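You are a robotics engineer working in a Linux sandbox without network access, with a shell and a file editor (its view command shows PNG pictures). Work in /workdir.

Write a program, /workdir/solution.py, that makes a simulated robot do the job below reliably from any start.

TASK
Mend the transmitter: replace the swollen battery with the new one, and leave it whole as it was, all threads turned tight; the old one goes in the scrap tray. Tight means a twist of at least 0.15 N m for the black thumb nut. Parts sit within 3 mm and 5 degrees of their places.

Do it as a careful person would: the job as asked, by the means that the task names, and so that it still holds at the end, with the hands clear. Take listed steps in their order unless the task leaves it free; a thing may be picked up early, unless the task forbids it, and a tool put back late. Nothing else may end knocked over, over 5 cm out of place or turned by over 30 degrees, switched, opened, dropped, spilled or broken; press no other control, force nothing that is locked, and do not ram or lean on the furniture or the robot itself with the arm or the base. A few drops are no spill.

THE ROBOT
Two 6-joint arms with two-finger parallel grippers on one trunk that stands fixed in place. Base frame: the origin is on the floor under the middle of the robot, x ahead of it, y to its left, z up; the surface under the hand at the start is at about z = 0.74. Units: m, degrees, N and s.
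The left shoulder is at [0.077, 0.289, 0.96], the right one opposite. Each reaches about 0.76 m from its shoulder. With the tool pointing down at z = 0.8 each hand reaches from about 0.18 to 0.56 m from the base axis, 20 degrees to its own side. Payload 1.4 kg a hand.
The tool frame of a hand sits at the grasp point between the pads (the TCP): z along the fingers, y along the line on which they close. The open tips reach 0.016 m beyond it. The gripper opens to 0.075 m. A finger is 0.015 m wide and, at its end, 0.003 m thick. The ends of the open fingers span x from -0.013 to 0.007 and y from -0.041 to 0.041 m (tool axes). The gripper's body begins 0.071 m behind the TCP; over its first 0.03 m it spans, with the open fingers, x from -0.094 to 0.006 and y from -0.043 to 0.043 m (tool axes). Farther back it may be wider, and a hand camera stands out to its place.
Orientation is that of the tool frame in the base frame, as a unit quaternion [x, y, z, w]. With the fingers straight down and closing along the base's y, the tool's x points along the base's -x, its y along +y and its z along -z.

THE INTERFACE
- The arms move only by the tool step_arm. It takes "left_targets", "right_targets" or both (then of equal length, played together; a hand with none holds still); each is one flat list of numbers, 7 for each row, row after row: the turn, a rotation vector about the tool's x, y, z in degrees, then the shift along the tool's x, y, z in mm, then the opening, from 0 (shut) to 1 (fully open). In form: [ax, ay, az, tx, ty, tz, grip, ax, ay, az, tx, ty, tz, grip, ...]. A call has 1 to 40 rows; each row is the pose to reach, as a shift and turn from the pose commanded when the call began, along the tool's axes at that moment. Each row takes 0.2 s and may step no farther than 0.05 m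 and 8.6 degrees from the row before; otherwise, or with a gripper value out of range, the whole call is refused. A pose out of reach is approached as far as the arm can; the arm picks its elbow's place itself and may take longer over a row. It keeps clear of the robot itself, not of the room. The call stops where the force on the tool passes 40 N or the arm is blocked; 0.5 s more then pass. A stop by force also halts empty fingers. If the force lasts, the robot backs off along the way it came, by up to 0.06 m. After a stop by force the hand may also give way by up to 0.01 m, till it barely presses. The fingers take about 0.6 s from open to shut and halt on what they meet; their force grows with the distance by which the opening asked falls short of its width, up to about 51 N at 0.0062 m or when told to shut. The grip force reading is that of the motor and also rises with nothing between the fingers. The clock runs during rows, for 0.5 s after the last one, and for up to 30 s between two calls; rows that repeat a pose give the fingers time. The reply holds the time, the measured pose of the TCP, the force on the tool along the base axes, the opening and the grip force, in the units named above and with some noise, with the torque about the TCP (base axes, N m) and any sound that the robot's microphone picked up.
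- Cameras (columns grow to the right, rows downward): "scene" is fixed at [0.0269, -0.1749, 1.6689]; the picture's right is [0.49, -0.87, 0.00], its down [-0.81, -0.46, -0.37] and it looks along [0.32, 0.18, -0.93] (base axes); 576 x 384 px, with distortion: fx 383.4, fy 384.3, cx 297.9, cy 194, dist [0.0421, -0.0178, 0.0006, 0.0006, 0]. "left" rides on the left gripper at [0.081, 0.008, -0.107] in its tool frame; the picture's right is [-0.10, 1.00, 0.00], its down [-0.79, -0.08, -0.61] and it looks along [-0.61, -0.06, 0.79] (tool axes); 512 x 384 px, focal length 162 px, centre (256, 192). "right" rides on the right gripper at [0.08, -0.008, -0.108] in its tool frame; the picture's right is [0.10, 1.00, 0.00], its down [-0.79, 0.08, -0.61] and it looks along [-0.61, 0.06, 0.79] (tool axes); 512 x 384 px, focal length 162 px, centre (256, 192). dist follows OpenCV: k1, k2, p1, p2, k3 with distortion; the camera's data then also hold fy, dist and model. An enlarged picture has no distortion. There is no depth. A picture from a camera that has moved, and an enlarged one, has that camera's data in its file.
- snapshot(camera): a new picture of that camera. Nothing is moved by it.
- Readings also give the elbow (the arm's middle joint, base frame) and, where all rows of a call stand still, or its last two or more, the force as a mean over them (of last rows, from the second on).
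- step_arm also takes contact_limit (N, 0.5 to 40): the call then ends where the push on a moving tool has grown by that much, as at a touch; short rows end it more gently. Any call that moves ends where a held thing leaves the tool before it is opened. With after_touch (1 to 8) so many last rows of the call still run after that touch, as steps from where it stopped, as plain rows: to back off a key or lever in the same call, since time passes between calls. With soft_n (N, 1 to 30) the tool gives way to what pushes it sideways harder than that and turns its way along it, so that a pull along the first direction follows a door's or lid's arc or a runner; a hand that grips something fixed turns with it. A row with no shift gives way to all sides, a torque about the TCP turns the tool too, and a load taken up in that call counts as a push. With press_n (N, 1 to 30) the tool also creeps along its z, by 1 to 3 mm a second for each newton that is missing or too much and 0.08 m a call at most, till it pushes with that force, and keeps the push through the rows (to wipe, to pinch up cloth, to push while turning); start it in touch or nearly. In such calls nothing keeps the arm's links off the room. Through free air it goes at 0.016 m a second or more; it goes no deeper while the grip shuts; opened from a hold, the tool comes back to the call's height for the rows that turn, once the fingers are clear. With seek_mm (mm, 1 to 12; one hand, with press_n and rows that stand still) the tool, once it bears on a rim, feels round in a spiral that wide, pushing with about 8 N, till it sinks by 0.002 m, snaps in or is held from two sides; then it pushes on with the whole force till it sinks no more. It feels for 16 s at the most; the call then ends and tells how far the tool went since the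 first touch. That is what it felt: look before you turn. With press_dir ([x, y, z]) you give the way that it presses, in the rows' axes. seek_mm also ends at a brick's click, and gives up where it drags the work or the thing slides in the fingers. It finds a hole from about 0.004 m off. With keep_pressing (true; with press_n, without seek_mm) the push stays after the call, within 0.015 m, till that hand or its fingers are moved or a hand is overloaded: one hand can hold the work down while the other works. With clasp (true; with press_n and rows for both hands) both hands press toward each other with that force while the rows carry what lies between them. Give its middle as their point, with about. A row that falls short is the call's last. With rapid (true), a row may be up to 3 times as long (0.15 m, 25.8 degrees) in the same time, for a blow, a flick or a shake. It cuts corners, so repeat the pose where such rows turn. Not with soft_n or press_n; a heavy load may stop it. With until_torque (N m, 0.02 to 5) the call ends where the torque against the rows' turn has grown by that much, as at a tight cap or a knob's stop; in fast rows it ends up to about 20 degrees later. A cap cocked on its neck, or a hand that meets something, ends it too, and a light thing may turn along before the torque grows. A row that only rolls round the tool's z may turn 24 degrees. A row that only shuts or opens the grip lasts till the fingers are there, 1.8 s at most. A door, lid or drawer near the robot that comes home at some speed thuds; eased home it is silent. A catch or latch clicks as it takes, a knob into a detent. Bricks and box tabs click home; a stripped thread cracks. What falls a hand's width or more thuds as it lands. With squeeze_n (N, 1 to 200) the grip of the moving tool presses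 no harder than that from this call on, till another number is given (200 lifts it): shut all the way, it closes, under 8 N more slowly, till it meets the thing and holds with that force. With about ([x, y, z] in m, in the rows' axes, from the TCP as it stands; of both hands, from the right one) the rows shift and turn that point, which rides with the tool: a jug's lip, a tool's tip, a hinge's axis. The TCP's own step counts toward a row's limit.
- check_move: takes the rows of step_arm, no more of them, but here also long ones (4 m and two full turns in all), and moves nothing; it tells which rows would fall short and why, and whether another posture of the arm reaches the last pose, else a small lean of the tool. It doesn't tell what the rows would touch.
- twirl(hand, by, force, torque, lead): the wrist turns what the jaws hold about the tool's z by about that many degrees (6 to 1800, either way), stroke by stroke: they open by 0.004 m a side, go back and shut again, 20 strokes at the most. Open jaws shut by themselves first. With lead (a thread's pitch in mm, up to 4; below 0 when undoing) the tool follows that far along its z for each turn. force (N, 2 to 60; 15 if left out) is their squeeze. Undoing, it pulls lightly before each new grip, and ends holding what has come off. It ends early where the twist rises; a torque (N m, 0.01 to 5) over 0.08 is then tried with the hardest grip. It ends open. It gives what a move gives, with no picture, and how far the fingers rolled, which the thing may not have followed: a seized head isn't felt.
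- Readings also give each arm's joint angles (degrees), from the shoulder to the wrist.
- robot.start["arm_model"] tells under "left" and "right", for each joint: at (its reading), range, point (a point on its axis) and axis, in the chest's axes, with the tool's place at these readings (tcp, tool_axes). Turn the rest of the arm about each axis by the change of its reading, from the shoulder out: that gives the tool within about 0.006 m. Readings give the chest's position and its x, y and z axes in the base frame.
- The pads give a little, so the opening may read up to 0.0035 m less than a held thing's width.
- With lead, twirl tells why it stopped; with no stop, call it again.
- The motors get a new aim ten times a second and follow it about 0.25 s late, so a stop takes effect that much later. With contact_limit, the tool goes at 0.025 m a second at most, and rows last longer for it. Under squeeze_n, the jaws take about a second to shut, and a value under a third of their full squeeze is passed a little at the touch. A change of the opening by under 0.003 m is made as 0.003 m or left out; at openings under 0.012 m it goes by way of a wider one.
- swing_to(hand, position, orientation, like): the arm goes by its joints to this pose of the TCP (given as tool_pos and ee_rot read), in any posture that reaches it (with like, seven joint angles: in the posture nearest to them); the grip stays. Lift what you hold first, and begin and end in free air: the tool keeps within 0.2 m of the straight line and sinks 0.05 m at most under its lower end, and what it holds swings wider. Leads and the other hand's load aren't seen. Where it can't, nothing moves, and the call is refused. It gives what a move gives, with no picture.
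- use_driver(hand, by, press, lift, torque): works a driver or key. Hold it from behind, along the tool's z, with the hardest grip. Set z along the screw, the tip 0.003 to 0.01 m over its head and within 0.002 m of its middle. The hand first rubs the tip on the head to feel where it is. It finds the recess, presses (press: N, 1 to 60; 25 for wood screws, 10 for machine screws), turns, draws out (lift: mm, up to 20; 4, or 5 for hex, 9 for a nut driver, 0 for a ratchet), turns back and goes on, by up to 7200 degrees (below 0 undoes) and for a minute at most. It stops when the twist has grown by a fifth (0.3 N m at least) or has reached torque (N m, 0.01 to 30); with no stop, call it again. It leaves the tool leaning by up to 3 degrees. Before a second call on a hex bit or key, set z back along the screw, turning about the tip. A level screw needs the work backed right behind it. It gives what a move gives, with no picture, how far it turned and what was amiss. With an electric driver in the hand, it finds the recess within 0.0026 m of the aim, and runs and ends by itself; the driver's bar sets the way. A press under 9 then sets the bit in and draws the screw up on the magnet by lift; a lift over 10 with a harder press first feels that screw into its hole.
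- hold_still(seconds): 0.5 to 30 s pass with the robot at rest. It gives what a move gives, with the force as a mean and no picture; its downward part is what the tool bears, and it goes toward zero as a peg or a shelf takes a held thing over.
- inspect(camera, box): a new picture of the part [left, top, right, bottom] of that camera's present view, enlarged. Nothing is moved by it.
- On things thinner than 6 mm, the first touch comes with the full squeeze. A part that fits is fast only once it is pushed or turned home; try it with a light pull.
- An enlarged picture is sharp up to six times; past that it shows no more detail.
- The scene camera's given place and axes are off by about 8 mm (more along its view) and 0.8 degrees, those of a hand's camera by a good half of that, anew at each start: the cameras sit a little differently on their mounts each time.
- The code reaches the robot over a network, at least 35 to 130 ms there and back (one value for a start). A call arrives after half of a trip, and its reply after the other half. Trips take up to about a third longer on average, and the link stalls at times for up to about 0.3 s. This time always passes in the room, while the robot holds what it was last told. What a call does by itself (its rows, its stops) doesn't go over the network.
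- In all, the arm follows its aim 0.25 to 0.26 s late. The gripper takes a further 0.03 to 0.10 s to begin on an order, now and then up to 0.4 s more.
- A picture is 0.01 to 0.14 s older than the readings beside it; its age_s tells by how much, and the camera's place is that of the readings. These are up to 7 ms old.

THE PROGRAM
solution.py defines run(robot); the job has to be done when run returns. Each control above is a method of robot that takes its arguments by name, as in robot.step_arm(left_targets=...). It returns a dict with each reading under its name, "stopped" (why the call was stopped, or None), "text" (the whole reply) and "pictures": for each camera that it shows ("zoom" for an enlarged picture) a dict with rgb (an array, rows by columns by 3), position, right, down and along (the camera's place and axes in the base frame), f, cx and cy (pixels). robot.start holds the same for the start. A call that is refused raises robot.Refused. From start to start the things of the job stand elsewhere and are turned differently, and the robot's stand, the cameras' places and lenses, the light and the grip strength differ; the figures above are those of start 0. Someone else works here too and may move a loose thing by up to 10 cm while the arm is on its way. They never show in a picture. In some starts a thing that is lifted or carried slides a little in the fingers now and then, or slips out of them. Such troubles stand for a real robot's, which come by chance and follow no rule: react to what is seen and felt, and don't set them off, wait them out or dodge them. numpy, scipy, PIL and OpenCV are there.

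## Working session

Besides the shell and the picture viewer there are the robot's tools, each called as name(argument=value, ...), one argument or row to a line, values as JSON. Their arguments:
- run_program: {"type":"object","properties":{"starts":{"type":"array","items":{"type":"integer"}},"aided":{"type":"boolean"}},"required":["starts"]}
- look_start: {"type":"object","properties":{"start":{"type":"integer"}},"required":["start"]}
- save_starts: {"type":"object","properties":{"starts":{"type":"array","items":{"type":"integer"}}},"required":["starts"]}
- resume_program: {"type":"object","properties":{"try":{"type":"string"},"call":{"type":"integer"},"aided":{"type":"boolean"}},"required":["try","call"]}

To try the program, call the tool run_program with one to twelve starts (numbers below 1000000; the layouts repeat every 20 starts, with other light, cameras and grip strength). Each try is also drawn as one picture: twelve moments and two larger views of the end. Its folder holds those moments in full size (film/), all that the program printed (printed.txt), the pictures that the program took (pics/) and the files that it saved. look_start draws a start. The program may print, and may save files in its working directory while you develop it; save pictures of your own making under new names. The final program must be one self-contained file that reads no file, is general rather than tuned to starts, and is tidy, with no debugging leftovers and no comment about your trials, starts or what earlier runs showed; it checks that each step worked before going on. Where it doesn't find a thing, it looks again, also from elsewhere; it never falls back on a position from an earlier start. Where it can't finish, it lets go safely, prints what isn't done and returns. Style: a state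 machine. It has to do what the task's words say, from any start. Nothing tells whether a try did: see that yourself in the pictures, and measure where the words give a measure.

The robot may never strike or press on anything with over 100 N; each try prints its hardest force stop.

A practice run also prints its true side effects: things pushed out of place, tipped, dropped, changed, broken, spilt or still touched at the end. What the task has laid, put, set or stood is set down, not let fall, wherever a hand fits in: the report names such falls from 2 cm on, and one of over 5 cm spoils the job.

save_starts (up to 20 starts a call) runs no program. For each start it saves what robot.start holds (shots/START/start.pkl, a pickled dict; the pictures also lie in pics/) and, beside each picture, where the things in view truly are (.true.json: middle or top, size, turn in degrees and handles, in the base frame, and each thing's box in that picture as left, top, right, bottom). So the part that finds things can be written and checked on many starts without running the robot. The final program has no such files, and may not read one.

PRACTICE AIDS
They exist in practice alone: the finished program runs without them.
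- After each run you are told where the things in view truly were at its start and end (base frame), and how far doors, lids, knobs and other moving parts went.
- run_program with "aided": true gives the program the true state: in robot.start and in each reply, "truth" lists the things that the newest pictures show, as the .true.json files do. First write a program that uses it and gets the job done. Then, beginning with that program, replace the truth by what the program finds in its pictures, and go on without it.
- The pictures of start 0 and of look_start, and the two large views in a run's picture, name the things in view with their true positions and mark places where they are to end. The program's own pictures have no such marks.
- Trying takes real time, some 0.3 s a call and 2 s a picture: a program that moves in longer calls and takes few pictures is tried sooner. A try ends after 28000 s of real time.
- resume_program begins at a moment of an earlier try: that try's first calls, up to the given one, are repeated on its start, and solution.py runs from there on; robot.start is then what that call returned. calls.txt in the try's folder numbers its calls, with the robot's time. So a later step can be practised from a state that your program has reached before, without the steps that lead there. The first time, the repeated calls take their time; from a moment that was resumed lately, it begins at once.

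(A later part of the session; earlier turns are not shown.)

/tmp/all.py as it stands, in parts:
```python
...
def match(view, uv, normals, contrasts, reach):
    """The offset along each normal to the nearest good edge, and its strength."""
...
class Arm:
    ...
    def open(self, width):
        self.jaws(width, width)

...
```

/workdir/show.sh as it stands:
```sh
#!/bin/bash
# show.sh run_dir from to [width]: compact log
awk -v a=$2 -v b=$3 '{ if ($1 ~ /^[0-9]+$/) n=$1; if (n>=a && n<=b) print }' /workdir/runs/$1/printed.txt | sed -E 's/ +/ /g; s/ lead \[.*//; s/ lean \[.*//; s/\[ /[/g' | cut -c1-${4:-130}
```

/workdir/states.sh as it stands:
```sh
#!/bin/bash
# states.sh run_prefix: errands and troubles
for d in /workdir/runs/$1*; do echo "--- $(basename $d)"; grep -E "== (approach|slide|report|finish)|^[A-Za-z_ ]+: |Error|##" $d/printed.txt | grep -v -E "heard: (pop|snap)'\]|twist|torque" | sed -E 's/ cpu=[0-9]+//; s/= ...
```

run_program(
  starts=[133,134,138,143,113],
  aided=true,
)

```text
start 133: the program ran to its end; ended at 1065 s after 869 calls; force stops 0; side effects: none; picture: runs/043_start133/film.png
truly, at the start (base frame, m): transmitter housing middle [0.368, 0.163, 0.766], turned -96.0 degrees; screen board middle [0.33, 0.167, 0.774], turned -96.0 degrees; orange key pad middle [0.299, 0.171, 0.776], turned -96.0 degrees; white face plate middle [0.33, 0.167, 0.785], turned -96.0 degrees; new battery middle [0.48, -0.013, 0.749], turned -156.0 degrees; black thumb nut middle [0.297, 0.233, 0.786], turned -96.0 degrees; black thumb nut middle [0.284, 0.11, 0.786], turned -96.0 degrees; blue stick knob middle [0.352, 0.223, 0.79], turned -96.0 degrees; blue stick knob middle [0.34, 0.108, 0.79], turned -96.0 degrees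; scrap top [0.268, -0.049, 0.744], turned -91.0 degrees; scrap tray middle [0.268, -0.049, 0.754], turned -91.0 degrees; leaflet middle [0.688, -0.045, 0.873], turned -82.0 degrees
truly, at the end (base frame, m): transmitter housing middle [0.364, 0.161, 0.766], turned -101.0 degrees; screen board middle [0.327, 0.168, 0.774], turned -101.0 degrees; orange key pad middle [0.296, 0.174, 0.776], turned -101.0 degrees; white face plate middle [0.327, 0.168, 0.785], turned -101.0 degrees; black thumb nut middle [0.3, 0.237, 0.786], turned -28.0 degrees; black thumb nut middle [0.276, 0.116, 0.786], turned -59.0 degrees; blue stick knob middle [0.354, 0.223, 0.79], turned -98.0 degrees; blue stick knob middle [0.332, 0.109, 0.79], turned -99.0 degrees; swollen battery middle [0.266, -0.047, 0.753], turned -154.0 degrees; scrap top [0.268, -0.049, 0.744], turned -91.0 degrees; scrap tray middle [0.268, -0.049, 0.754], turned -91.0 degrees
]
 863  ## step_arm ['heard: snap']
 863     . l t1054 [328.1 125.1 796.6 y83.8 t0.4] F [-0.8  0.3 13.5] Mz -0.02 w23.8 lead [-0.11  3.12  2.05 -3.02 -2.31 -0.34]
 864     . l t1054 [328.5 125.2 797.1 y83.8 t0.6] F [ 0.5 -0.8  3.7] Mz 0.04 w23.5 lead [-0.07  0.29  0.82 -0.38 -0.52 -0.33]
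        truth blue stick knob [354. 222. 790.] yaw -98.0 tilt 0 rel [-58.  16.  50.]
        truth blue stick knob [332. 109. 790.] yaw -99.0 tilt 0 rel [57.2 16.  50. ]
 865 == release t=1054 cpu=50 stick knob seat
 866     . l t1056 [328.8 125.2 797.2 y83.6 t0.6] F [ 0.8 -0.8  1.1] Mz 0.04 w37.5 lead [-0.08  0.22  0.83 -0.37 -0.35 -0.19]
 867     . l t1057 [327.9 125.5 826.2 y83.6 t0.3] F [ 1.4 -0.4 -1.4] Mz -0.05 w37.5 lead [-0.09 -1.03 -0.19  0.3  -0.24 -0.16]
 867 == plan t=1057 cpu=50 stick knob seat
 867 == finish t=1057 cpu=50 stick knob seat
 868     . l t1059 [327.5 125.1 826.2 y83.5 t0.3] F [ 0.3  0.3 -0.2] Mz -0.04 w49.6 lead [-0.   -0.84 -0.15  0.23 -0.23 -0.16]
 869     . l t1065 [267.4 397.0 958.7 y-155.0 t10.4] F [-1.1 -0.2 -0.2] Mz 0.0 w49.6 lead [ 0.46 -0.19 -1.03  0.95  0.28  0.1 ]
 869 == report t=1065 cpu=50 stick knob seat
The battery is changed and the transmitter is whole.

start 134: the program ran to its end; ended at 1167 s after 926 calls; force stops 0; side effects: none; picture: runs/043_start134/film.png
truly, at the start (base frame, m): transmitter housing middle [0.512, 0.282, 0.766], turned -137.0 degrees; screen board middle [0.486, 0.31, 0.774], turned -137.0 degrees; orange key pad middle [0.465, 0.333, 0.776], turned -137.0 degrees; white face plate middle [0.486, 0.31, 0.785], turned -137.0 degrees; new battery middle [0.651, 0.025, 0.749], turned 104.0 degrees; black thumb nut middle [0.504, 0.381, 0.786], turned -137.0 degrees; black thumb nut middle [0.414, 0.296, 0.786], turned -137.0 degrees; blue stick knob middle [0.54, 0.338, 0.79], turned -137.0 degrees; blue stick knob middle [0.455, 0.258, 0.79], turned -137.0 degrees; scrap top [0.447, -0.002, 0.744], turned 110.0 degrees; scrap tray middle [0.447, -0.002, 0.754],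 turned 110.0 degrees
truly, at the end (base frame, m): transmitter housing middle [0.51, 0.28, 0.766], turned -137.0 degrees; screen board middle [0.484, 0.308, 0.774], turned -137.0 degrees; orange key pad middle [0.463, 0.331, 0.776], turned -137.0 degrees; white face plate middle [0.485, 0.307, 0.785], turned -137.0 degrees; black thumb nut middle [0.503, 0.379, 0.786], turned -90.0 degrees; black thumb nut middle [0.412, 0.295, 0.786], turned -83.0 degrees; blue stick knob middle [0.538, 0.336, 0.79], turned 13.0 degrees; blue stick knob middle [0.453, 0.257, 0.79], turned -15.0 degrees; swollen battery middle [0.445, -0.007, 0.753], turned 140.0 degrees; scrap top [0.451, -0.005, 0.744], turned 110.0 degrees
0.36 -0.46 -0.31  0.22]
 919     . l t1155 [412.0 317.0 799.8 y145.7 t0.3] F [ 0.2 -0.5  1.9] Mz -0.04 w15.3 lead [ 0.09  0.57  0.13 -0.32 -0.12  0.12]
 920     . l t1158 [486.1 308.3 800.9 y128.6 t0.9] F [-5.7  0.9 -3.1] Mz 0.1 w15.3 lead [-0.2   0.05 -2.38 -2.15  0.58 -0.93]
 921    fit transmitter q=1.00 d [ 0.1 -0.6 -0.1] [-0.2 -0.  -0.1] at [488.1 306.4 741.4 y-141.5 t0.7] lean [-2.2 -1.2 -0. ] lift -0.3
 922     . l t1160 [487.7 307.9 799.1 y128.6 t0.5] F [1.4 0.8 0.1] Mz 0.04 w30.3 lead [-0.18 -0.04 -0.44  0.02  0.43 -0.24]
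 923     . l t1161 [487.2 308.1 842.6 y128.5 t0.3] F [ 0.6  0.1 -0.9] Mz 0.01 w30.3 lead [-0.17 -1.01 -0.57  0.34  0.34 -0.2 ]
 924    fit transmitter q=1.00 d [ 0.4 -0.8 -0.1] [-0.5 -0.1 -0.1] at [486.6 307.1 739.9 y-141.6 t0.6] lean [-1.9 -0.5 -0. ] lift -1.6
 924 == finish t=1161 cpu=46 stick knob seat
 925     . l t1163 [487.2 307.7 842.5 y128.5 t0.9] F [-1.2 -0.3 -0.6] Mz 0.01 w42.2 lead [-0.14 -0.81 -0.54  0.26  0.4  -0.21]
 926     . l t1167 [270.3 398.3 961.7 y-155.3 t10.8] F [ 1.4  0.2 -0.9] Mz -0.01 w42.2 lead [ 0.14 -0.49  0.27  0.62  0.36  0.59]
 926 == report t=1167 cpu=46 stick knob seat
The battery is changed and the transmitter is whole.

start 138: the program ran to its end; ended at 995 s after 840 calls; force stops 0; side effects: none; picture: runs/043_start138/film.png
truly, at the start (base frame, m): transmitter housing middle [0.39, 0.302, 0.766], turned -117.0 degrees; screen board middle [0.357, 0.32, 0.774], turned -117.0 degrees; orange key pad middle [0.329, 0.334, 0.776], turned -117.0 degrees; white face plate middle [0.357, 0.32, 0.785], turned -117.0 degrees; new battery middle [0.23, 0.106, 0.749], turned -70.0 degrees; black thumb nut middle [0.35, 0.393, 0.786], turned -117.0 degrees; black thumb nut middle [0.293, 0.283, 0.786], turned -117.0 degrees; blue stick knob middle [0.398, 0.364, 0.79], turned -117.0 degrees; blue stick knob middle [0.345, 0.261, 0.79], turned -117.0 degrees; scrap top [0.285, -0.12, 0.744], turned -90.0 degrees; scrap tray middle [0.285, -0.12, 0.754], turned -90.0 degrees; leaflet middle [0.664, 0.169, 0.873], turned -90.0 degrees
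truly, at the end (base frame, m): transmitter housing middle [0.386, 0.305, 0.766], turned -116.0 degrees; screen board middle [0.352, 0.321, 0.774], turned -116.0 degrees; orange key pad middle [0.323, 0.335, 0.776], turned -116.0 degrees; white face plate middle [0.352, 0.32, 0.785], turned -116.0 degrees; black thumb nut middle [0.344, 0.395, 0.786], turned -58.0 degrees; black thumb nut middle [0.289, 0.283, 0.786], turned -42.0 degrees; blue stick knob middle [0.392, 0.366, 0.79], turned -116.0 degrees; blue stick knob middle [0.341, 0.262, 0.79], turned -116.0 degrees; swollen battery middle [0.285, -0.119, 0.753], turned 151.0 degrees; scrap top [0.285, -0.12, 0.744], turned -90.0 degrees; scrap tray middle [0.285, -0.12, 0.754], turned -90.0 degrees
9 51. ]
 834  ## step_arm ['heard: snap']
 834     . l t984 [339.8 263.3 795.6 y91.9 t0.4] F [ 0.3  0.2 19.5] Mz 0.0 w23.6 lead [-0.01  3.88  2.55 -1.67 -5.   -0.01]
 835     . l t985 [340.6 264.3 796.7 y91.9 t0.6] F [-1.2 -0.9  4.6] Mz 0.03 w23.6 lead [-0.02  0.54  0.47 -0.23 -0.94 -0.  ]
        truth blue stick knob [392. 366. 790.] yaw -116.0 tilt 0 rel [-57.5  16.2  50. ]
        truth blue stick knob [341. 262. 790.] yaw -116.0 tilt 0 rel [58.4 15.9 50. ]
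 836 == release t=985 cpu=41 stick knob seat
 837     . l t986 [339.2 264.6 795.9 y91.9 t0.6] F [-0.2  0.2  0.2] Mz 0.01 w37.6 lead [ 0.06  0.48  0.05  0.09 -0.65 -0.1 ]
 838     . l t987 [338.2 264.3 824.8 y91.9 t0.6] F [-0.3  0.2 -0.5] Mz 0.01 w37.6 lead [ 0.04 -0.74 -0.8   0.68 -0.41 -0.06]
 838 == plan t=987 cpu=41 stick knob seat
 838 == finish t=987 cpu=41 stick knob seat
 839     . l t989 [338.5 264.3 824.8 y91.8 t0.7] F [-0.2 -0.9 -1. ] Mz -0.01 w49.6 lead [ 0.01 -0.72 -0.49  0.41 -0.39  0.  ]
 840     . l t995 [268.1 397.7 959.7 y-154.7 t10.1] F [ 0.2 -0.8 -0.7] Mz -0.01 w49.6 lead [ 0.35 -0.64 -0.65  0.47  0.21  0.15]
 840 == report t=995 cpu=41 stick knob seat
The battery is changed and the transmitter is whole.

start 143: the program ran to its end; ended at 1358 s after 1017 calls; force stops 2, the hardest at 40 N; side effects: none; picture: runs/043_start143/film.png
truly, at the start (base frame, m): transmitter housing middle [0.325, 0.171, 0.766], turned -134.0 degrees; screen board middle [0.298, 0.197, 0.774], turned -134.0 degrees; orange key pad middle [0.275, 0.22, 0.776], turned -134.0 degrees; white face plate middle [0.298, 0.197, 0.785], turned -134.0 degrees; new battery middle [0.597, -0.078, 0.749], turned -121.0 degrees; black thumb nut middle [0.312, 0.27, 0.786], turned -134.0 degrees; black thumb nut middle [0.226, 0.181, 0.786], turned -134.0 degrees; blue stick knob middle [0.35, 0.228, 0.79], turned -134.0 degrees; blue stick knob middle [0.269, 0.145, 0.79], turned -134.0 degrees; scrap top [0.285, -0.17, 0.744], turned -90.0 degrees; scrap tray middle [0.285, -0.17, 0.754], turned -90.0 degrees; leaflet middle [0.63, 0.213, 0.873], turned -85.0 degrees
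truly, at the end (base frame, m): transmitter housing middle [0.32, 0.175, 0.766], turned -134.0 degrees; screen board middle [0.294, 0.201, 0.774], turned -134.0 degrees; orange key pad middle [0.271, 0.223, 0.776], turned -134.0 degrees; white face plate middle [0.294, 0.201, 0.785], turned -135.0 degrees; black thumb nut middle [0.308, 0.274, 0.786], turned -116.0 degrees; black thumb nut middle [0.222, 0.185, 0.786], turned -57.0 degrees; blue stick knob middle [0.345, 0.232, 0.79], turned -134.0 degrees; blue stick knob middle [0.264, 0.149, 0.79], turned -18.0 degrees; swollen battery middle [0.284, -0.172, 0.753], turned -179.0 degrees; scrap top [0.285, -0.17, 0.744], turned -90.0 degrees; scrap tray middle [0.285, -0.17, 0.754], turned -90.0 degrees; leaflet middle [0.63, 0.213, 0.873], turned -85.0 degrees
0.71  0.24 -0.16  0.44  0.18]
1010     . l t1347 [344.3 154.4 799.9 y118.7 t0.3] F [0.9 0.3 0.9] Mz -0.05 w15.3 lead [-0.21 -0.69  0.22 -0.28  0.51  0.14]
1011     . l t1350 [290.6 195.5 800.3 y133.9 t1.1] F [ 3.6 -1.7 -2.3] Mz -0.03 w15.3 lead [ 0.58 -1.11  0.94  2.97  0.74  0.53]
1012    fit transmitter q=0.97 d [-0.2 -0.2  0.3] [-0.3  0.1 -0.3] at [291.6 194.8 741.1 y-136.4 t1.4] lean [0.8 3.5 0. ] lift -1.1
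1013     . l t1351 [291.0 195.3 799.0 y134.0 t0.7] F [ 1.3 -0.4 -1.2] Mz -0.01 w30.3 lead [ 0.28 -0.64  0.13  0.64  0.48  0.3 ]
1014     . l t1352 [293.5 195.5 845.5 y134.2 t1.4] F [-0.7  0.1 -0.5] Mz -0.02 w30.3 lead [ 0.1  -0.64 -0.76  0.38  0.29  0.29]
1015    fit transmitter q=0.99 d [-1.   2.3 -0.4] [1.1 0.1 0.2] at [294.8 192.7 739.6 y-136.2 t1.1] lean [0.2 2.3 0. ] lift -2.2
1015 == finish t=1352 cpu=81 stick knob seat
1016     . l t1354 [294.8 194.8 847.4 y134.2 t0.7] F [ 0.4 -0.3 -1.4] Mz 0.0 w42.2 lead [ 0.08 -0.38 -0.62  0.15  0.32  0.29]
1017     . l t1358 [269.4 398.4 962.4 y-154.9 t11.0] F [ 0.9 -0.7 -0.9] Mz -0.02 w42.2 lead [ 0.35 -0.27 -0.93  0.49  0.14  0.25]
1017 == report t=1358 cpu=81 stick knob seat
The battery is changed and the transmitter is whole.

start 113: the program ran to its end; ended at 1665 s after 1549 calls; force stops 0; side effects: none; picture: runs/043_start113/film.png
truly, at the start (base frame, m): transmitter housing middle [0.368, 0.163, 0.766], turned -96.0 degrees; screen board middle [0.33, 0.167, 0.774], turned -96.0 degrees; orange key pad middle [0.299, 0.171, 0.776], turned -96.0 degrees; white face plate middle [0.33, 0.167, 0.785], turned -96.0 degrees; new battery middle [0.48, -0.013, 0.749], turned -156.0 degrees; black thumb nut middle [0.297, 0.233, 0.786], turned -96.0 degrees; black thumb nut middle [0.284, 0.11, 0.786], turned -96.0 degrees; blue stick knob middle [0.352, 0.223, 0.79], turned -96.0 degrees; blue stick knob middle [0.34, 0.108, 0.79], turned -96.0 degrees; scrap top [0.268, -0.049, 0.744], turned -91.0 degrees; scrap tray middle [0.268, -0.049, 0.754], turned -91.0 degrees; leaflet middle [0.688, -0.045, 0.873], turned -82.0 degrees
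truly, at the end (base frame, m): transmitter housing middle [0.361, 0.166, 0.766], turned -96.0 degrees; screen board middle [0.323, 0.17, 0.774], turned -96.0 degrees; orange key pad middle [0.292, 0.174, 0.776], turned -96.0 degrees; white face plate middle [0.324, 0.17, 0.785], turned -96.0 degrees; black thumb nut middle [0.29, 0.236, 0.786], turned -65.0 degrees; black thumb nut middle [0.277, 0.113, 0.786], turned -42.0 degrees; blue stick knob middle [0.346, 0.226, 0.79], turned -98.0 degrees; blue stick knob middle [0.333, 0.111, 0.79], turned -89.0 degrees; swollen battery middle [0.266, -0.05, 0.753], turned -155.0 degrees; scrap top [0.268, -0.049, 0.744], turned -91.0 degrees; scrap tray middle [0.268, -0.049, 0.754], turned -91.0 degrees
m ['heard: snap']
1543     . l t1657 [335.1 118.1 795.6 y-120.8 t0.3] F [ 0.  -0.3 14.8] Mz -0.01 w23.4 lead [-0.51  2.91  1.71 -1.07  4.15  0.64]
1544     . l t1657 [333.5 115.4 796.4 y-120.8 t0.4] F [-0.7  1.7  2. ] Mz -0.07 w23.4 lead [-0.19  0.3   0.08  0.11  0.54  0.32]
        truth blue stick knob [346. 226. 790.] yaw -98.0 tilt 0 rel [-58.1  16.3  50. ]
        truth blue stick knob [333. 111. 790.] yaw -89.0 tilt 0 rel [57.6 15.4 50. ]
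1545 == release t=1657 cpu=157 stick knob seat
1546     . l t1659 [333.0 115.8 795.4 y-120.9 t0.5] F [-0.1  0.9  1.3] Mz -0.02 w38.4 lead [-0.17  0.13 -0.    0.33 -0.01  0.38]
1547     . l t1660 [335.3 116.5 826.3 y-120.6 t0.1] F [-1.8 -0.2 -1.6] Mz -0.02 w38.4 lead [-0.41 -0.82 -1.05  1.06 -0.07  0.28]
1547 == plan t=1660 cpu=157 stick knob seat
1547 == finish t=1660 cpu=157 stick knob seat
1548     . l t1662 [335.4 116.4 826.6 y-120.6 t0.1] F [ 0.4 -0.8 -1.5] Mz -0.03 w50.4 lead [-0.43 -0.79 -0.95  0.75 -0.01  0.29]
1549     . l t1665 [269.3 395.4 961.6 y-154.8 t10.9] F [1.4 0.6 0.8] Mz -0.01 w50.4 lead [ 0.08 -0.26 -0.32  1.15 -0.54 -0.59]
1549 == report t=1665 cpu=157 stick knob seat
The battery is changed and the transmitter is whole.
```

```bash
cd /workdir && ./states.sh 043_start143 150; ./states.sh 043_start113 150
```

```text
--- 043_start143

    27 == slide t=46 None
 39 t=61 knob table; 63 t=89 knob table; 88 t=121 nut table; 188 t=294 nut table; 274 t=447 plate table; 293 t=479 board table; 310 t=506 swollen tray; 338 t=537 new table; 344 t=550 new seat; 413 t=619 board seat; 461 t=658 plate seat; 507 t=705 nut seat; 558 t=752 nut seat; 645 t=909 nut seat; 694 t=951 nut seat; 786 t=1112 knob seat; 862 t=1168 knob table;
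   pick: the fingers meet no ground beside the knob
 889 t=1205 knob seat;
    902 ## step_arm ['stopped in row 3 (left hand): the force on the tool passed its limit at 40 N (the readings are from after the stop); the commanded 

   pick: the left arm was stopped: stopped in row 3 (left hand): the force on the tool passed its limit at 40 N (the readings are from after the stop); t
 913 t=1236 knob seat;
    928 ## step_arm ['stopped in row 1 (left hand): the force on the tool passed its limit at 40 N (the readings are from after the stop); the commanded 

   pick: the left arm was stopped: stopped in row 1 (left hand): the force on the tool passed its limit at 40 N (the readings are from after the stop); t
 939 t=1275 knob seat;
   1001 == slide t=1333 knob seat

   1015 == finish t=1352 knob seat

   1017 == report t=1358 knob seat

--- 043_start113
 25 t=44 knob table; 47 t=70 knob table; 73 t=98 nut table; 144 t=218 nut table; 216 t=347 plate table; 236 t=375 board table; 255 t=400 swollen tray; 283 t=431 new table; 302 t=455 new seat;
    312 ## step_arm ['stopped in row 15 (left hand): the held thing left the tool; the commanded pose is now the measured one']

   carry: the new has left the fingers
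 320 t=485 new seat;
    338 ## step_arm ['stopped in row 3 (left hand): the held thing left the tool; the commanded pose is now the measured one']

   insert: the new has left the fingers
 346 t=542 new table; 383 t=601 new seat;
    842 ## step_arm ['stopped in row 5 (right hand): the arm was blocked; the commanded pose is now the measured one']
 849 t=918 new seat; 878 t=954 new table; 909 t=997 new seat; 968 t=1045 new table; 973 t=1061 new table; 998 t=1091 new seat;1057 t=1139 board seat;1094 t=1169 plate seat;1156 t=1218 nut seat;1222 t=1267 nut seat;1294 t=1391 nut seat;1363 t=1440 nut seat;1442 t=1573 knob seat;1495 t=1615 knob seat;
   1547 == finish t=1660 knob seat

   1549 == report t=1665 knob seat
```

```bash
cd /workdir && ./show.sh 043_start143 850 945 150 | grep -v "fit track" | head -150
```

```text
 850 sunk [0.2 0.1 1.0 y-0.0 t0.2]
 truth blue stick knob [403. 180. 791.] yaw -149.0 tilt 0 rel [-58.2 16.4 51. ]
 truth blue stick knob [295. 226. 749.] yaw 1.0 tilt 0 rel [10.7 -78.6 9. ]
 851 == press t=1159 cpu=53 stick knob seat
 852 . l t1160 [403.6 170.7 796.9 y57.3 t0.5] F [0.3 -0.5 10.1] Mz 0.01 w23.5
 853 . l t1161 [404.3 170.9 798.5 y57.3 t0.4] F [-0.1 -0.8 3.9] Mz -0.01 w23.5
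 truth blue stick knob [403. 180. 791.] yaw -149.0 tilt 0 rel [-58.2 16.4 51. ]
 truth blue stick knob [295. 226. 749.] yaw 1.0 tilt 0 rel [10.7 -78.6 9. ]
 855 . l t1162 [402.1 170.4 795.7 y57.3 t0.7] F [0.1 -1.4 14.2] Mz 0.01 w23.5
 856 . l t1163 [404.0 172.0 798.2 y57.4 t0.3] F [-2.2 -0.4 4. ] Mz 0.03 w23.5
 truth blue stick knob [403. 180. 791.] yaw -149.0 tilt 0 rel [-58.2 16.4 51. ]
 truth blue stick knob [295. 226. 749.] yaw 1.0 tilt 0 rel [10.7 -78.6 9. ]
 858 ## step_arm ['heard: snap']
 858 . l t1164 [400.6 169.8 793.1 y57.3 t0.9] F [1.3 0.7 18.8] Mz -0.02 w23.5
 859 . l t1165 [403.7 170.5 796.6 y57.4 t0.7] F [1.8 -1.1 5.3] Mz -0.04 w23.5
 truth blue stick knob [403. 180. 790.] yaw -149.0 tilt 0 rel [-58.2 16.4 50. ]
 truth blue stick knob [295. 226. 749.] yaw 1.0 tilt 0 rel [10.7 -78.6 9. ]
 860 == release t=1165 cpu=53 stick knob seat
 861 . l t1167 [403.6 170.7 796.9 y57.4 t0.6] F [-0.1 0.6 0.2] Mz -0.03 w37.7
 862 . l t1168 [402.6 172.3 826.1 y57.7 t0.5] F [-0.6 -0.3 -1.8] Mz -0.05 w37.7
 862 == plan t=1168 cpu=53 stick knob seat
 862 plan stick knob seat 37.43 left [-1.3 2.3 17.2 y120.0 t18.0] table
 862 == approach t=1168 cpu=55 stick knob table
 863 . l t1175 [286.3 235.2 799.1 y120.2 t18.1] F [-1. -0.8 1.4] Mz 0.01 w37.7
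 864 fit stick knob q=0.96 d [3. 1.5 2.2] [0. -0. -0.] at [297.2 222.0 742.5 y-0.2 t0.2]
 864 == pick t=1175 cpu=55 stick knob table
 865 . l t1177 [291.1 231.6 780.1 y120.0 t17.7] F [-2. 0.7 1.1] Mz -0.01 w37.7
 866 fit stick knob q=0.90 d [-0.9 -1. -0.7] [0. -0.1 -0. ] at [296.3 221.1 741.8 y-0.2 t0.2]
 867 . l t1178 [291.2 230.8 780.3 y120.0 t17.8] F [-1.1 0.1 1.3] Mz -0.03 w37.7
 868 . l t1179 [291.3 229.8 779.2 y119.9 t17.8] F [-1.8 0.8 0.5] Mz -0.01 w37.7
 869 . l t1181 [293.3 226.3 764.9 y120.5 t17.6] F [-1.6 3.8 9.5] Mz -0.09 w37.7
 870 . l t1182 [293.2 226.3 764.8 y120.5 t17.5] F [-2.4 3.7 8.6] Mz -0.08 w37.7
 871 . l t1183 [293.2 226.1 763.9 y120.0 t17.5] F [-2. 5.1 12.5] Mz -0.1 w37.7
 872 . l t1185 [292.9 225.7 763.6 y120.3 t17.3] F [-3. 7.2 16. ] Mz -0.14 w37.7
 873 . l t1186 [292.9 225.6 763.6 y120.3 t17.2] F [-4.4 7.2 15.3] Mz -0.12 w37.4
 874 . l t1187 [292.7 225.8 762.9 y120.3 t17.2] F [-4.2 8.9 20.8] Mz -0.17 w37.4
 875 . l t1188 [292.6 225.8 762.0 y120.4 t17.1] F [-3.9 7.7 22. ] Mz -0.12 w37.4
 876 . l t1188 [292.0 226.5 760.0 y120.5 t16.9] F [-4.8 9.3 26.1] Mz -0.14 w37.4
 877 . l t1189 [291.4 226.6 758.7 y120.6 t16.8] F [-5.3 8.8 29.9] Mz -0.17 w37.7
 878 . l t1190 [289.9 227.2 756.3 y120.8 t16.6] F [-7.1 8.8 31.7] Mz -0.17 w37.7
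 879 . l t1191 [289.8 227.1 755.8 y120.8 t16.7] F [-6. 11.4 34.8] Mz -0.26 w37.7
pick: the fingers meet no ground beside the stick knob
 879 == recover t=1191 cpu=56 stick knob table
 880 . l t1192 [296.2 230.1 760.2 y120.9 t16.9] F [-1.5 6. 16. ] Mz -0.1 w49.3
 881 . l t1195 [294.4 226.4 845.0 y120.3 t17.3] F [0.1 0.8 -1.7] Mz -0.03 w49.6
 882 . l t1198 [363.4 142.2 863.9 y152.5 t1.0] F [-1.9 1.4 -0.6] Mz -0.03 w49.6
 883 fit transmitter q=1.00 d [1.4 -0.9 -1.4] [-0. 0.2 -0.1] at [343.9 155.9 738.6 y-151.1 t0.2]
 883 == find t=1198 cpu=56 stick knob table
 885 fit stick knob q=0.97 d [-22.2 3. 41.1] [0.1 0. -0. ] at [401.8 170.2 781.1 y-0.0 t0.1]
 885 fit stick knob q=0.98 d [-6.3 0.4 13.4] [0. 0. -0.] at [401.6 170.2 781.4 y-0.0 t0.1]
 885 fit stick knob q=0.59 d [5.6 -1.3 -3.5] [0.2 -0. 167.6] at [429.6 165.9 736.5 y167.6 t0.1]
 885 fit stick knob q=0.52 d [-6. 1. 14.1] [0.1 0. -167.3] at [418.0 168.2 754.1 y-167.3 t0.1]
 885 fit stick knob q=0.52 d [5.2 -0.3 -6.1] [-0. 0. 116.7] at [413.1 169.5 761.9 y116.7 t0.0]
 885 fit stick knob q=0.59 d [-2. 0.1 4. ] [-0.1 -0. -170.4] at [405.9 169.9 772.0 y-170.4 t0.0]
 885 fit stick knob q=0.31 d [11.9 -1.7 -9.7] [0. -0. -0.] at [435.9 165.6 730.3 y-0.0 t0.0]
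 885 fit stick knob q=0.48 d [-5.7 1. 12.7] [-0. -0. -0.] at [402.2 170.9 780.7 y-0.0 t0.0]
 886 fit stick knob q=0.96 d [-1.2 -1.5 2.8] [0. 0. -0.] at [295.1 219.6 742.8 y-0.0 t0.1]
 887 . l t1205 [322.1 208.3 874.3 y160.8 t0.9] F [1.9 -1.3 0.2] Mz 0.02 w49.6
 889 fit stick knob q=0.94 d [-3.1 0.9 3.2] [-0. -0.1 -0. ] at [295.9 222.4 743.2 y-0.0 t0.1]
 889 == plan t=1205 cpu=61 stick knob table
 889 plan stick knob seat 28.91 left [-0.0 0.0 16.0 y120.0 t0.0] seat
 889 == approach t=1205 cpu=61 stick knob seat
 890 . l t1208 [295.1 218.8 797.0 y119.3 t0.1] F [-0.4 0.2 0.8] Mz 0.01 w37.7
 891 fit stick knob q=0.98 d [-0.8 -4.8 -2.2] [-0. 0. -0.] at [295.1 217.6 741.0 y-0.0 t0.1]
 891 == pick t=1208 cpu=61 stick knob seat
 892 . l t1210 [292.8 215.1 781.7 y119.4 t0.3] F [-2.8 0.9 9.4] Mz -0.01 w37.4
 893 fit stick knob q=0.99 d [-0.1 -1. -1.1] [0. 0.1 -0. ] at [295.0 216.6 739.9 y-0.0 t0.0]
 894 . l t1211 [292.8 216.3 781.4 y119.7 t0.3] F [-1.5 0.2 9.9] Mz -0.03 w37.7
 895 . l t1212 [292.1 217.6 780.2 y120.1 t0.5] F [-1.1 0.4 9.6] Mz -0.04 w37.7
 896 . l t1214 [292.2 217.6 780.1 y120.0 t0.7] F [-1.2 0.9 11.1] Mz 0.01 w37.7
 897 . l t1215 [292.0 217.9 779.7 y120.0 t0.9] F [-2.6 0.5 9.8] Mz 0.01 w37.7
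 898 . l t1216 [289.9 219.2 776.5 y119.9 t2.1] F [-0.9 1.4 24.2] Mz -0.02 w37.7
 899 . l t1218 [289.9 220.0 776.3 y120.1 t2.1] F [-2.5 1.3 25.8] Mz -0.07 w37.7
 900 . l t1219 [289.8 220.3 776.0 y120.0 t2.1] F [-1. 0.1 26.5] Mz -0.06 w37.7
 901 . l t1220 [289.3 220.9 775.3 y120.0 t2.1] F [-0.9 -0.4 26. ] Mz 0.02 w37.7
 902 ## step_arm ['stopped in row 3 (left hand): the force on the tool passed its limit at 40 N (the readings are from after the stop); the commanded 
 902 . l t1221 [287.2 223.0 775.3 y120.0 t2.6] F [0.3 0.2 -0.1] Mz -0.02 w37.7
pick: the left arm was stopped: stopped in row 3 (left hand): the force on the tool passed its limit at 40 N (the readings are from after the stop); t
 903 == recover t=1222 cpu=61 stick knob seat
 904 . l t1224 [287.2 222.9 775.5 y120.0 t2.7] F [0.1 -0.7 0.4] Mz 0.0 w49.6
 905 . l t1226 [286.8 223.4 844.3 y119.9 t2.7] F [-0.2 -0.7 -1.3] Mz -0.02 w49.6
 906 . l t1228 [361.7 142.3 862.5 y152.6 t1.1] F [-2.4 1.6 -1.1] Mz 0.0 w49.6
 907 fit transmitter q=1.00 d [0.2 0.2 -0. ] [-0. 0.1 -0. ] at [343.5 155.5 740.0 y-151.1 t0.1]
 907 == find t=1228 cpu=62 stick knob seat
 909 fit stick knob q=0.99 d [-22.2 2.5 41. ] [-0. 0.1 -0. ] at [401.9 169.8 781.0 y-0.0 t0.1]
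 909 fit stick knob q=0.94 d [-6.8 -0.1 14.6] [-0. 0. -0.] at [400.8 169.8 782.6 y-0.0 t0.1]
 909 fit stick knob q=0.60 d [8.5 -1.9 -6.6] [0.1 -0. 163.3] at [432.6 165.4 733.4 y163.3 t0.1]
 909 fit stick knob q=0.55 d [-11.2 1.5 22. ] [-0. 0. -178.3] at [412.8 168.8 762.0 y-178.3 t0.0]
 909 fit stick knob q=0.45 d [7. -1.1 -7.8] [-0.1 0. 118.1] at [414.6 168.8 760.2 y118.1 t0.0]
 909 fit stick knob q=0.61 d [-6.4 -0.4 10.8] [-0.4 -0. -169.8] at [401.2 169.5 778.8 y-169.8 t0.3]
 909 fit stick knob q=0.32 d [11.6 -2.1 -7.5] [-0. -0. 0.] at [435.7 165.2 732.5 y0.0 t0.0]
 909 fit stick knob q=0.47 d [-5.1 0.4 12.1] [-0. 0. -3.] at [402.5 170.4 780.1 y-3.0 t0.0]
 910 fit stick knob q=0.92 d [0. 2.7 2.9] [0. 0. -0.] at [295.0 219.3 742.9 y-0.0 t0.0]
 911 . l t1236 [315.7 211.6 869.3 y160.9 t0.5] F [2.4 0.3 -0.1] Mz 0.03 w49.6
 913 fit stick knob q=0.95 d [-3. 1. 2.7] [0. -0.1 -0. ] at [295.4 222.4 742.7 y-0.0 t0.1]
 913 == plan t=1236 cpu=67 stick knob seat
 913 plan stick knob seat 31.61 left [0.0 0.0 16.0 y90.0 t0.0] seat
 913 == approach t=1236 cpu=69 stick knob seat
 914 . l t1243 [286.9 223.1 792.8 y89.5 t1.4] F [-0.4 -0.4 0.8] Mz 0.05 w37.7
 915 fit stick knob q=0.96 d [-0.7 -6.8 -1.4] [-0. 0.1 -0. ] at [294.7 215.6 741.3 y-0.0 t0.1]
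 915 == pick t=1243 cpu=69 stick knob seat
 916 . l t1244 [288.5 219.3 784.9 y90.1 t2.2] F [-2.3 0.6 10.9] Mz -0.03 w37.4
 917 fit stick knob q=0.96 d [0.6 -0.9 -1. ] [-0. 0. -0.] at [295.3 214.7 740.3 y-0.0 t0.0]
 918 . l t1246 [288.3 219.1 784.4 y90.1 t2.5] F [-4.7 0.7 16.4] Mz -0.08 w37.4
 919 . l t1247 [288.2 219.5 784.0 y90.1 t2.5] F [-2.8 -1.2 19.3] Mz -0.06 w37.4
 920 . l t1248 [287.8 221.0 783.0 y90.1 t2.6] F [-3.2 0.4 16.8] Mz -0.02 w37.4
 921 . l t1250 [287.7 220.7 782.9 y89.8 t2.6] F [-2.4 0. 18.6] Mz -0.05 w37.4
 922 . l t1251 [285.4 225.3 777.4 y90.0 t3.7] F [-6.1 -1.5 31.7] Mz -0.11 w37.1
 923 . l t1253 [285.4 225.4 777.4 y89.9 t3.7] F [-5.7 -2.4 32.4] Mz -0.13 w37.1
 924 . l t1254 [285.4 225.6 777.2 y90.0 t3.7] F [-7.5 -0.9 33.6] Mz -0.09 w37.1
 925 . l t1255 [285.4 225.9 776.9 y89.9 t3.8] F [-8.6 -1. 32.6] Mz -0.13 w37.1
 926 . l t1256 [285.4 226.2 776.8 y89.7 t3.8] F [-7.1 -1.4 33.3] Mz -0.13 w37.1
 927 . l t1257 [285.5 226.3 776.5 y89.7 t3.8] F [-8.2 -1.4 34.5] Mz -0.13 w37.1
 928 ## step_arm ['stopped in row 1 (left hand): the force on the tool passed its limit at 40 N (the readings are from after the stop); the commanded 
 928 . l t1258 [282.9 229.9 780.8 y89.7 t5.0] F [0.6 0.1 0.6] Mz -0.05 w37.7
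pick: the left arm was stopped: stopped in row 1 (left hand): the force on the tool passed its limit at 40 N (the readings are from after the stop); t
 929 == recover t=1259 cpu=70 stick knob seat
 930 . l t1261 [283.2 229.1 780.6 y89.7 t4.9] F [0.2 -0.5 0. ] Mz 0.0 w49.6
 931 . l t1263 [282.8 230.5 844.5 y89.7 t4.8] F [-0.6 -0.1 -1.1] Mz 0.02 w49.6
 932 . l t1267 [364.0 146.6 862.8 y152.9 t1.2] F [-1.8 1.8 -0.6] Mz -0.01 w49.6
 933 fit transmitter q=1.00 d [-0.6 0.2 -0. ] [0. 0. -0.1] at [344.1 155.5 740.0 y-151.2 t0.1]
 933 == find t=1267 cpu=70 stick knob seat
 935 fit stick knob q=0.93 d [-21. 3.5 40.7] [0. 0.1 0. ] at [402.5 169.9 780.7 y0.0 t0.1]
 935 fit stick knob q=0.97 d [-5.2 0.3 13.2] [0. 0.1 0. ] at [402.3 169.9 781.2 y0.0 t0.1]
 935 fit stick knob q=0.50 d [9.7 -1.9 -8.2] [0.3 -0. 159.7] at [433.3 164.5 731.8 y159.7 t0.2]
 935 fit stick knob q=0.47 d [4.8 -2.9 0.4] [-0.3 -0. -178.7] at [428.3 163.5 740.4 y-178.7 t0.2]
 935 fit stick knob q=0.57 d [-12. 3.6 23.9] [0. -0. 136.5] at [395.5 173.2 791.9 y136.5 t0.0]
 935 fit stick knob q=0.53 d [-4.8 0.3 9.4] [-0.3 -0. -176.9] at [402.6 169.9 777.4 y-176.9 t0.2]
 935 fit stick knob q=0.33 d [8.6 -6.1 0.6] [0. -0. -0.] at [432.2 160.3 740.6 y-0.0 t0.0]
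 935 fit stick knob q=0.46 d [-4.2 1. 11.7] [-0.1 0.1 -3. ] at [403.3 170.6 779.7 y-3.0 t0.1]
 936 fit stick knob q=0.92 d [-0.2 4.5 2.9] [0. 0. 0.] at [295.0 219.2 742.9 y0.0 t0.0]
 937 . l t1275 [316.7 215.4 867.7 y161.9 t0.3] F [1.9 -1.1 0.6] Mz -0.01 w49.6
 939 fit stick knob q=0.98 d [-3.7 1.2 3. ] [-0. -0.1 0. ] at [294.9 222.9 743.0 y0.0 t0.1]
 939 == plan t=1275 cpu=75 stick knob seat
 939 plan stick knob seat 30.75 left [-0.0 -0.0 16.0 y-90.0 t0.0] seat
 939 == approach t=1275 cpu=78 stick knob seat
 940 . l t1284 [286.3 224.3 794.0 y-89.8 t1.3] F [0. 0.3 0.7] Mz -0.05 w37.7
 941 fit stick knob q=0.83 d [-0.4 -1.5 -0.2] [0. 0. -0.] at [294.5 221.4 742.8 y-0.0 t0.1]
 941 == pick t=1284 cpu=78 stick knob seat
 942 . l t1285 [287.1 222.3 774.3 y-89.7 t1.4] F [-0.4 -0.2 1.8] Mz -0.02 w37.7
 943 fit stick knob q=0.91 d [0.3 -0.9 -0.4] [-0. 0.1 0. ] at [294.8 220.5 742.4 y0.0 t0.0]
 944 . l t1286 [290.2 221.8 778.1 y-89.8 t0.5] F [-1. 0.1 -1.7] Mz 0.0 w37.7
 945 . l t1288 [291.1 222.3 779.2 y-89.9 t0.5] F [-1.3 0.9 -2. ] Mz 0.0 w37.7
```

```bash
cd /workdir && cat > t/reachf.py <<'E'
import re, glob, numpy as np, collections
free = []; rows = collections.defaultdict(list)
for f in sorted(glob.glob('/workdir/runs/0[34]*/printed.txt')):
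    st = None; seq = []
    def flush():
        if st and st[0] in ('pick', 'pry', 'regrip', 'slide') and seq: rows[st[0] + ' ' + st[1]].append((f.split('/')[-2], st[2], list(seq)))
    for l in open(f):
        m = re.match(r'\s*(\d+) == (\w+) t=\S+ cpu=\S+ (.*)', l)
        if m: flush(); st = (m[2], ' '.join(m[3].split()[:2]), int(m[1])); seq = []; continue
        m = re.match(r'\s*(\d+)\s+\. \w t\d+ \[(\S+) (\S+) (\S+) .*F \[\s*(\S+)\s+(\S+)\s+(\S+)\s*\] Mz \S+ w(\S+)', l)
        if m and st:
            z, fz = float(m[4]), float(m[7].rstrip(']'))
            seq.append((z, fz))
            if st[0] == 'approach': free.append(fz)
print('free', len(free), np.percentile(free, [0, 1, 50, 99, 99.9, 100]))
for k, v in rows.items():
    first = [s[0][1] for _, _, s in v]
    print(k, len(v), 'first', np.percentile(first, [50, 95, 100]).round(1), [(r, c, s[0][1]) for r, c, s in v if s[0][1] > 5])
    if k.startswith('pick'):
        mx = [max(x[1] for x in s) for _, _, s in v]
        print('     max', np.percentile(mx, [50, 90, 100]).round(1), [(r, c, max(x[1] for x in s)) for r, c, s in v if max(x[1] for x in s) > 16])
E
python3 t/reachf.py
```

```text
free 1034 [-1.9    -1.234   0.8     2.1     4.1406  4.6   ]
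pry stick knob 94 first [0.7 1.5 2. ] []
pick face plate 71 first [1.  1.8 2.2] []
     max [1.4 2.5 3.4] []
pick screen board 70 first [0.8 1.6 1.7] []
     max [ 1.6  2.7 10.3] []
pry swollen battery 39 first [0.7 1.6 1.7] []
pick new battery 57 first [0.7 1.6 6.2] [('032_start13', 451, 6.2)]
     max [ 1.4  2.4 20.4] [('032_start13', 479, 20.4)]
slide None 11 first [0.3 0.8 1.1] []
pick swollen battery 13 first [0.8 2.4 2.9] []
     max [1.6 2.8 3.1] []
pick key pad 18 first [0.7 1.6 1.6] []
     max [1.4 2.  2.4] []
pick thumb nut 163 first [0.9 1.7 2.3] []
     max [ 5.4  9.7 23.4] [('041_start68', 214, 23.4)]
pick stick knob 61 first [ 0.9  1.8 10.9] [('043_start143', 891, 9.4), ('043_start143', 915, 10.9)]
     max [ 6.3 11.6 34.8] [('043_start143', 864, 34.8), ('043_start143', 891, 26.5), ('043_start143', 915, 34.5), ('043_start143', 941, 22.5)]
slide stick knob 8 first [0.4 1.  1. ] []
regrip new battery 6 first [0.8 1.6 1.7] []
regrip stick knob 3 first [1.2 1.4 1.4] []
slide thumb nut 2 first [-0.4 -0.2 -0.2] []
```

```bash
cd /workdir && ./show.sh 043_start113 383 850 130 | grep -E "==|dipped|sunk|##|truth|^[a-z]" | cut -c1-130 | head -70
```

```text
 383 == plan t=601 cpu=88 new battery table
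 383 == approach t=601 cpu=89 new battery seat
 386 == pick t=613 cpu=89 new battery seat
 394 == lift t=622 cpu=90 new battery seat
 396 == carry t=624 cpu=90 new battery seat
 400 == insert t=636 cpu=91 new battery seat
 truth new battery [325. 168. 766.] yaw -95.0 tilt 179 rel [0.3 -0.6 26. ]
 454 dipped [3.4 -1.5 7.8 y-0.1 t1.4] [-0.3 -0.8 -0.2 0.4]
 truth new battery [323. 165. 762.] yaw -95.0 tilt 180 rel [3.5 -2.3 22. ]
 truth new battery [323. 164. 762.] yaw -95.0 tilt 180 rel [3.5 -2.3 22. ]
 509 dipped [3.9 -1.8 7.9 y0.0 t1.2] [-0.1 -0.6 -0. 0.5]
 truth new battery [323. 164. 762.] yaw -95.0 tilt 180 rel [3.5 -2.3 22. ]
 truth new battery [324. 164. 764.] yaw -95.0 tilt 180 rel [3.4 -1.4 24. ]
 563 dipped [6.6 -1.6 7.9 y0.1 t1.5] [-0.1 -0.7 -0.1 0.5]
 truth new battery [323. 162. 762.] yaw -95.0 tilt 180 rel [5.5 -2.2 22. ]
 truth new battery [323. 166. 762.] yaw -96.0 tilt 179 rel [4.2 -2.3 22. ]
 618 dipped [4.2 -1.4 8.4 y0.0 t0.5] [0.4 0.1 0.4 0.6]
 truth new battery [323. 166. 763.] yaw -96.0 tilt 179 rel [4.2 -2.3 23. ]
 truth new battery [323. 166. 763.] yaw -96.0 tilt 180 rel [4.2 -2.3 23. ]
 673 dipped [4.5 -1.8 8.1 y0.1 t0.9] [0.2 -0.2 0.1 0.5]
 truth new battery [323. 166. 762.] yaw -96.0 tilt 180 rel [4.2 -2.3 22. ]
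 truth new battery [323. 166. 762.] yaw -96.0 tilt 179 rel [4.2 -2.3 22. ]
 726 dipped [4.4 -2.1 8.2 y0.1 t0.8] [0.1 -0.2 0.2 0.5]
 truth new battery [323. 166. 762.] yaw -96.0 tilt 179 rel [4.2 -2.3 22. ]
 truth new battery [322. 166. 763.] yaw -96.0 tilt 179 rel [4.3 -3.3 23. ]
 782 dipped [3.9 -2.3 8.6 y0.4 t0.5] [0.8 0.7 0.4 0.6]
 truth new battery [322. 166. 763.] yaw -96.0 tilt 179 rel [4.3 -3.3 23. ]
 truth new battery [324. 172. 765.] yaw -96.0 tilt 178 rel [-1.9 -1.9 25. ]
 829 dipped [0.3 0.1 2.5 y-0.0 t0.9] [-5.4 -5.1 -5.6 -5.9]
 truth new battery [325. 169. 757.] yaw -96.0 tilt 179 rel [1. -0.6 17. ]
 834 sunk [0.3 0.1 0.8 y0.0 t0.7]
 truth new battery [325. 170. 755.] yaw -96.0 tilt 179 rel [-0. -0.7 15. ]
 835 == press t=907 cpu=107 new battery seat
 truth new battery [325. 170. 754.] yaw -96.0 tilt 179 rel [-0. -0.7 14. ]
 truth new battery [325. 170. 754.] yaw -96.0 tilt 179 rel [-0. -0.7 14. ]
 842 ## step_arm ['stopped in row 5 (right hand): the arm was blocked; the commanded pose is now the measured one']
 truth new battery [325. 170. 755.] yaw -96.0 tilt 179 rel [-0. -0.7 15. ]
 845 == release t=916 cpu=107 new battery seat
 truth new battery [325. 170. 754.] yaw -96.0 tilt 180 rel [-0. -0.7 14. ]
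 849 == plan t=918 cpu=108 new battery seat
 849 == approach t=918 cpu=109 new battery seat
```

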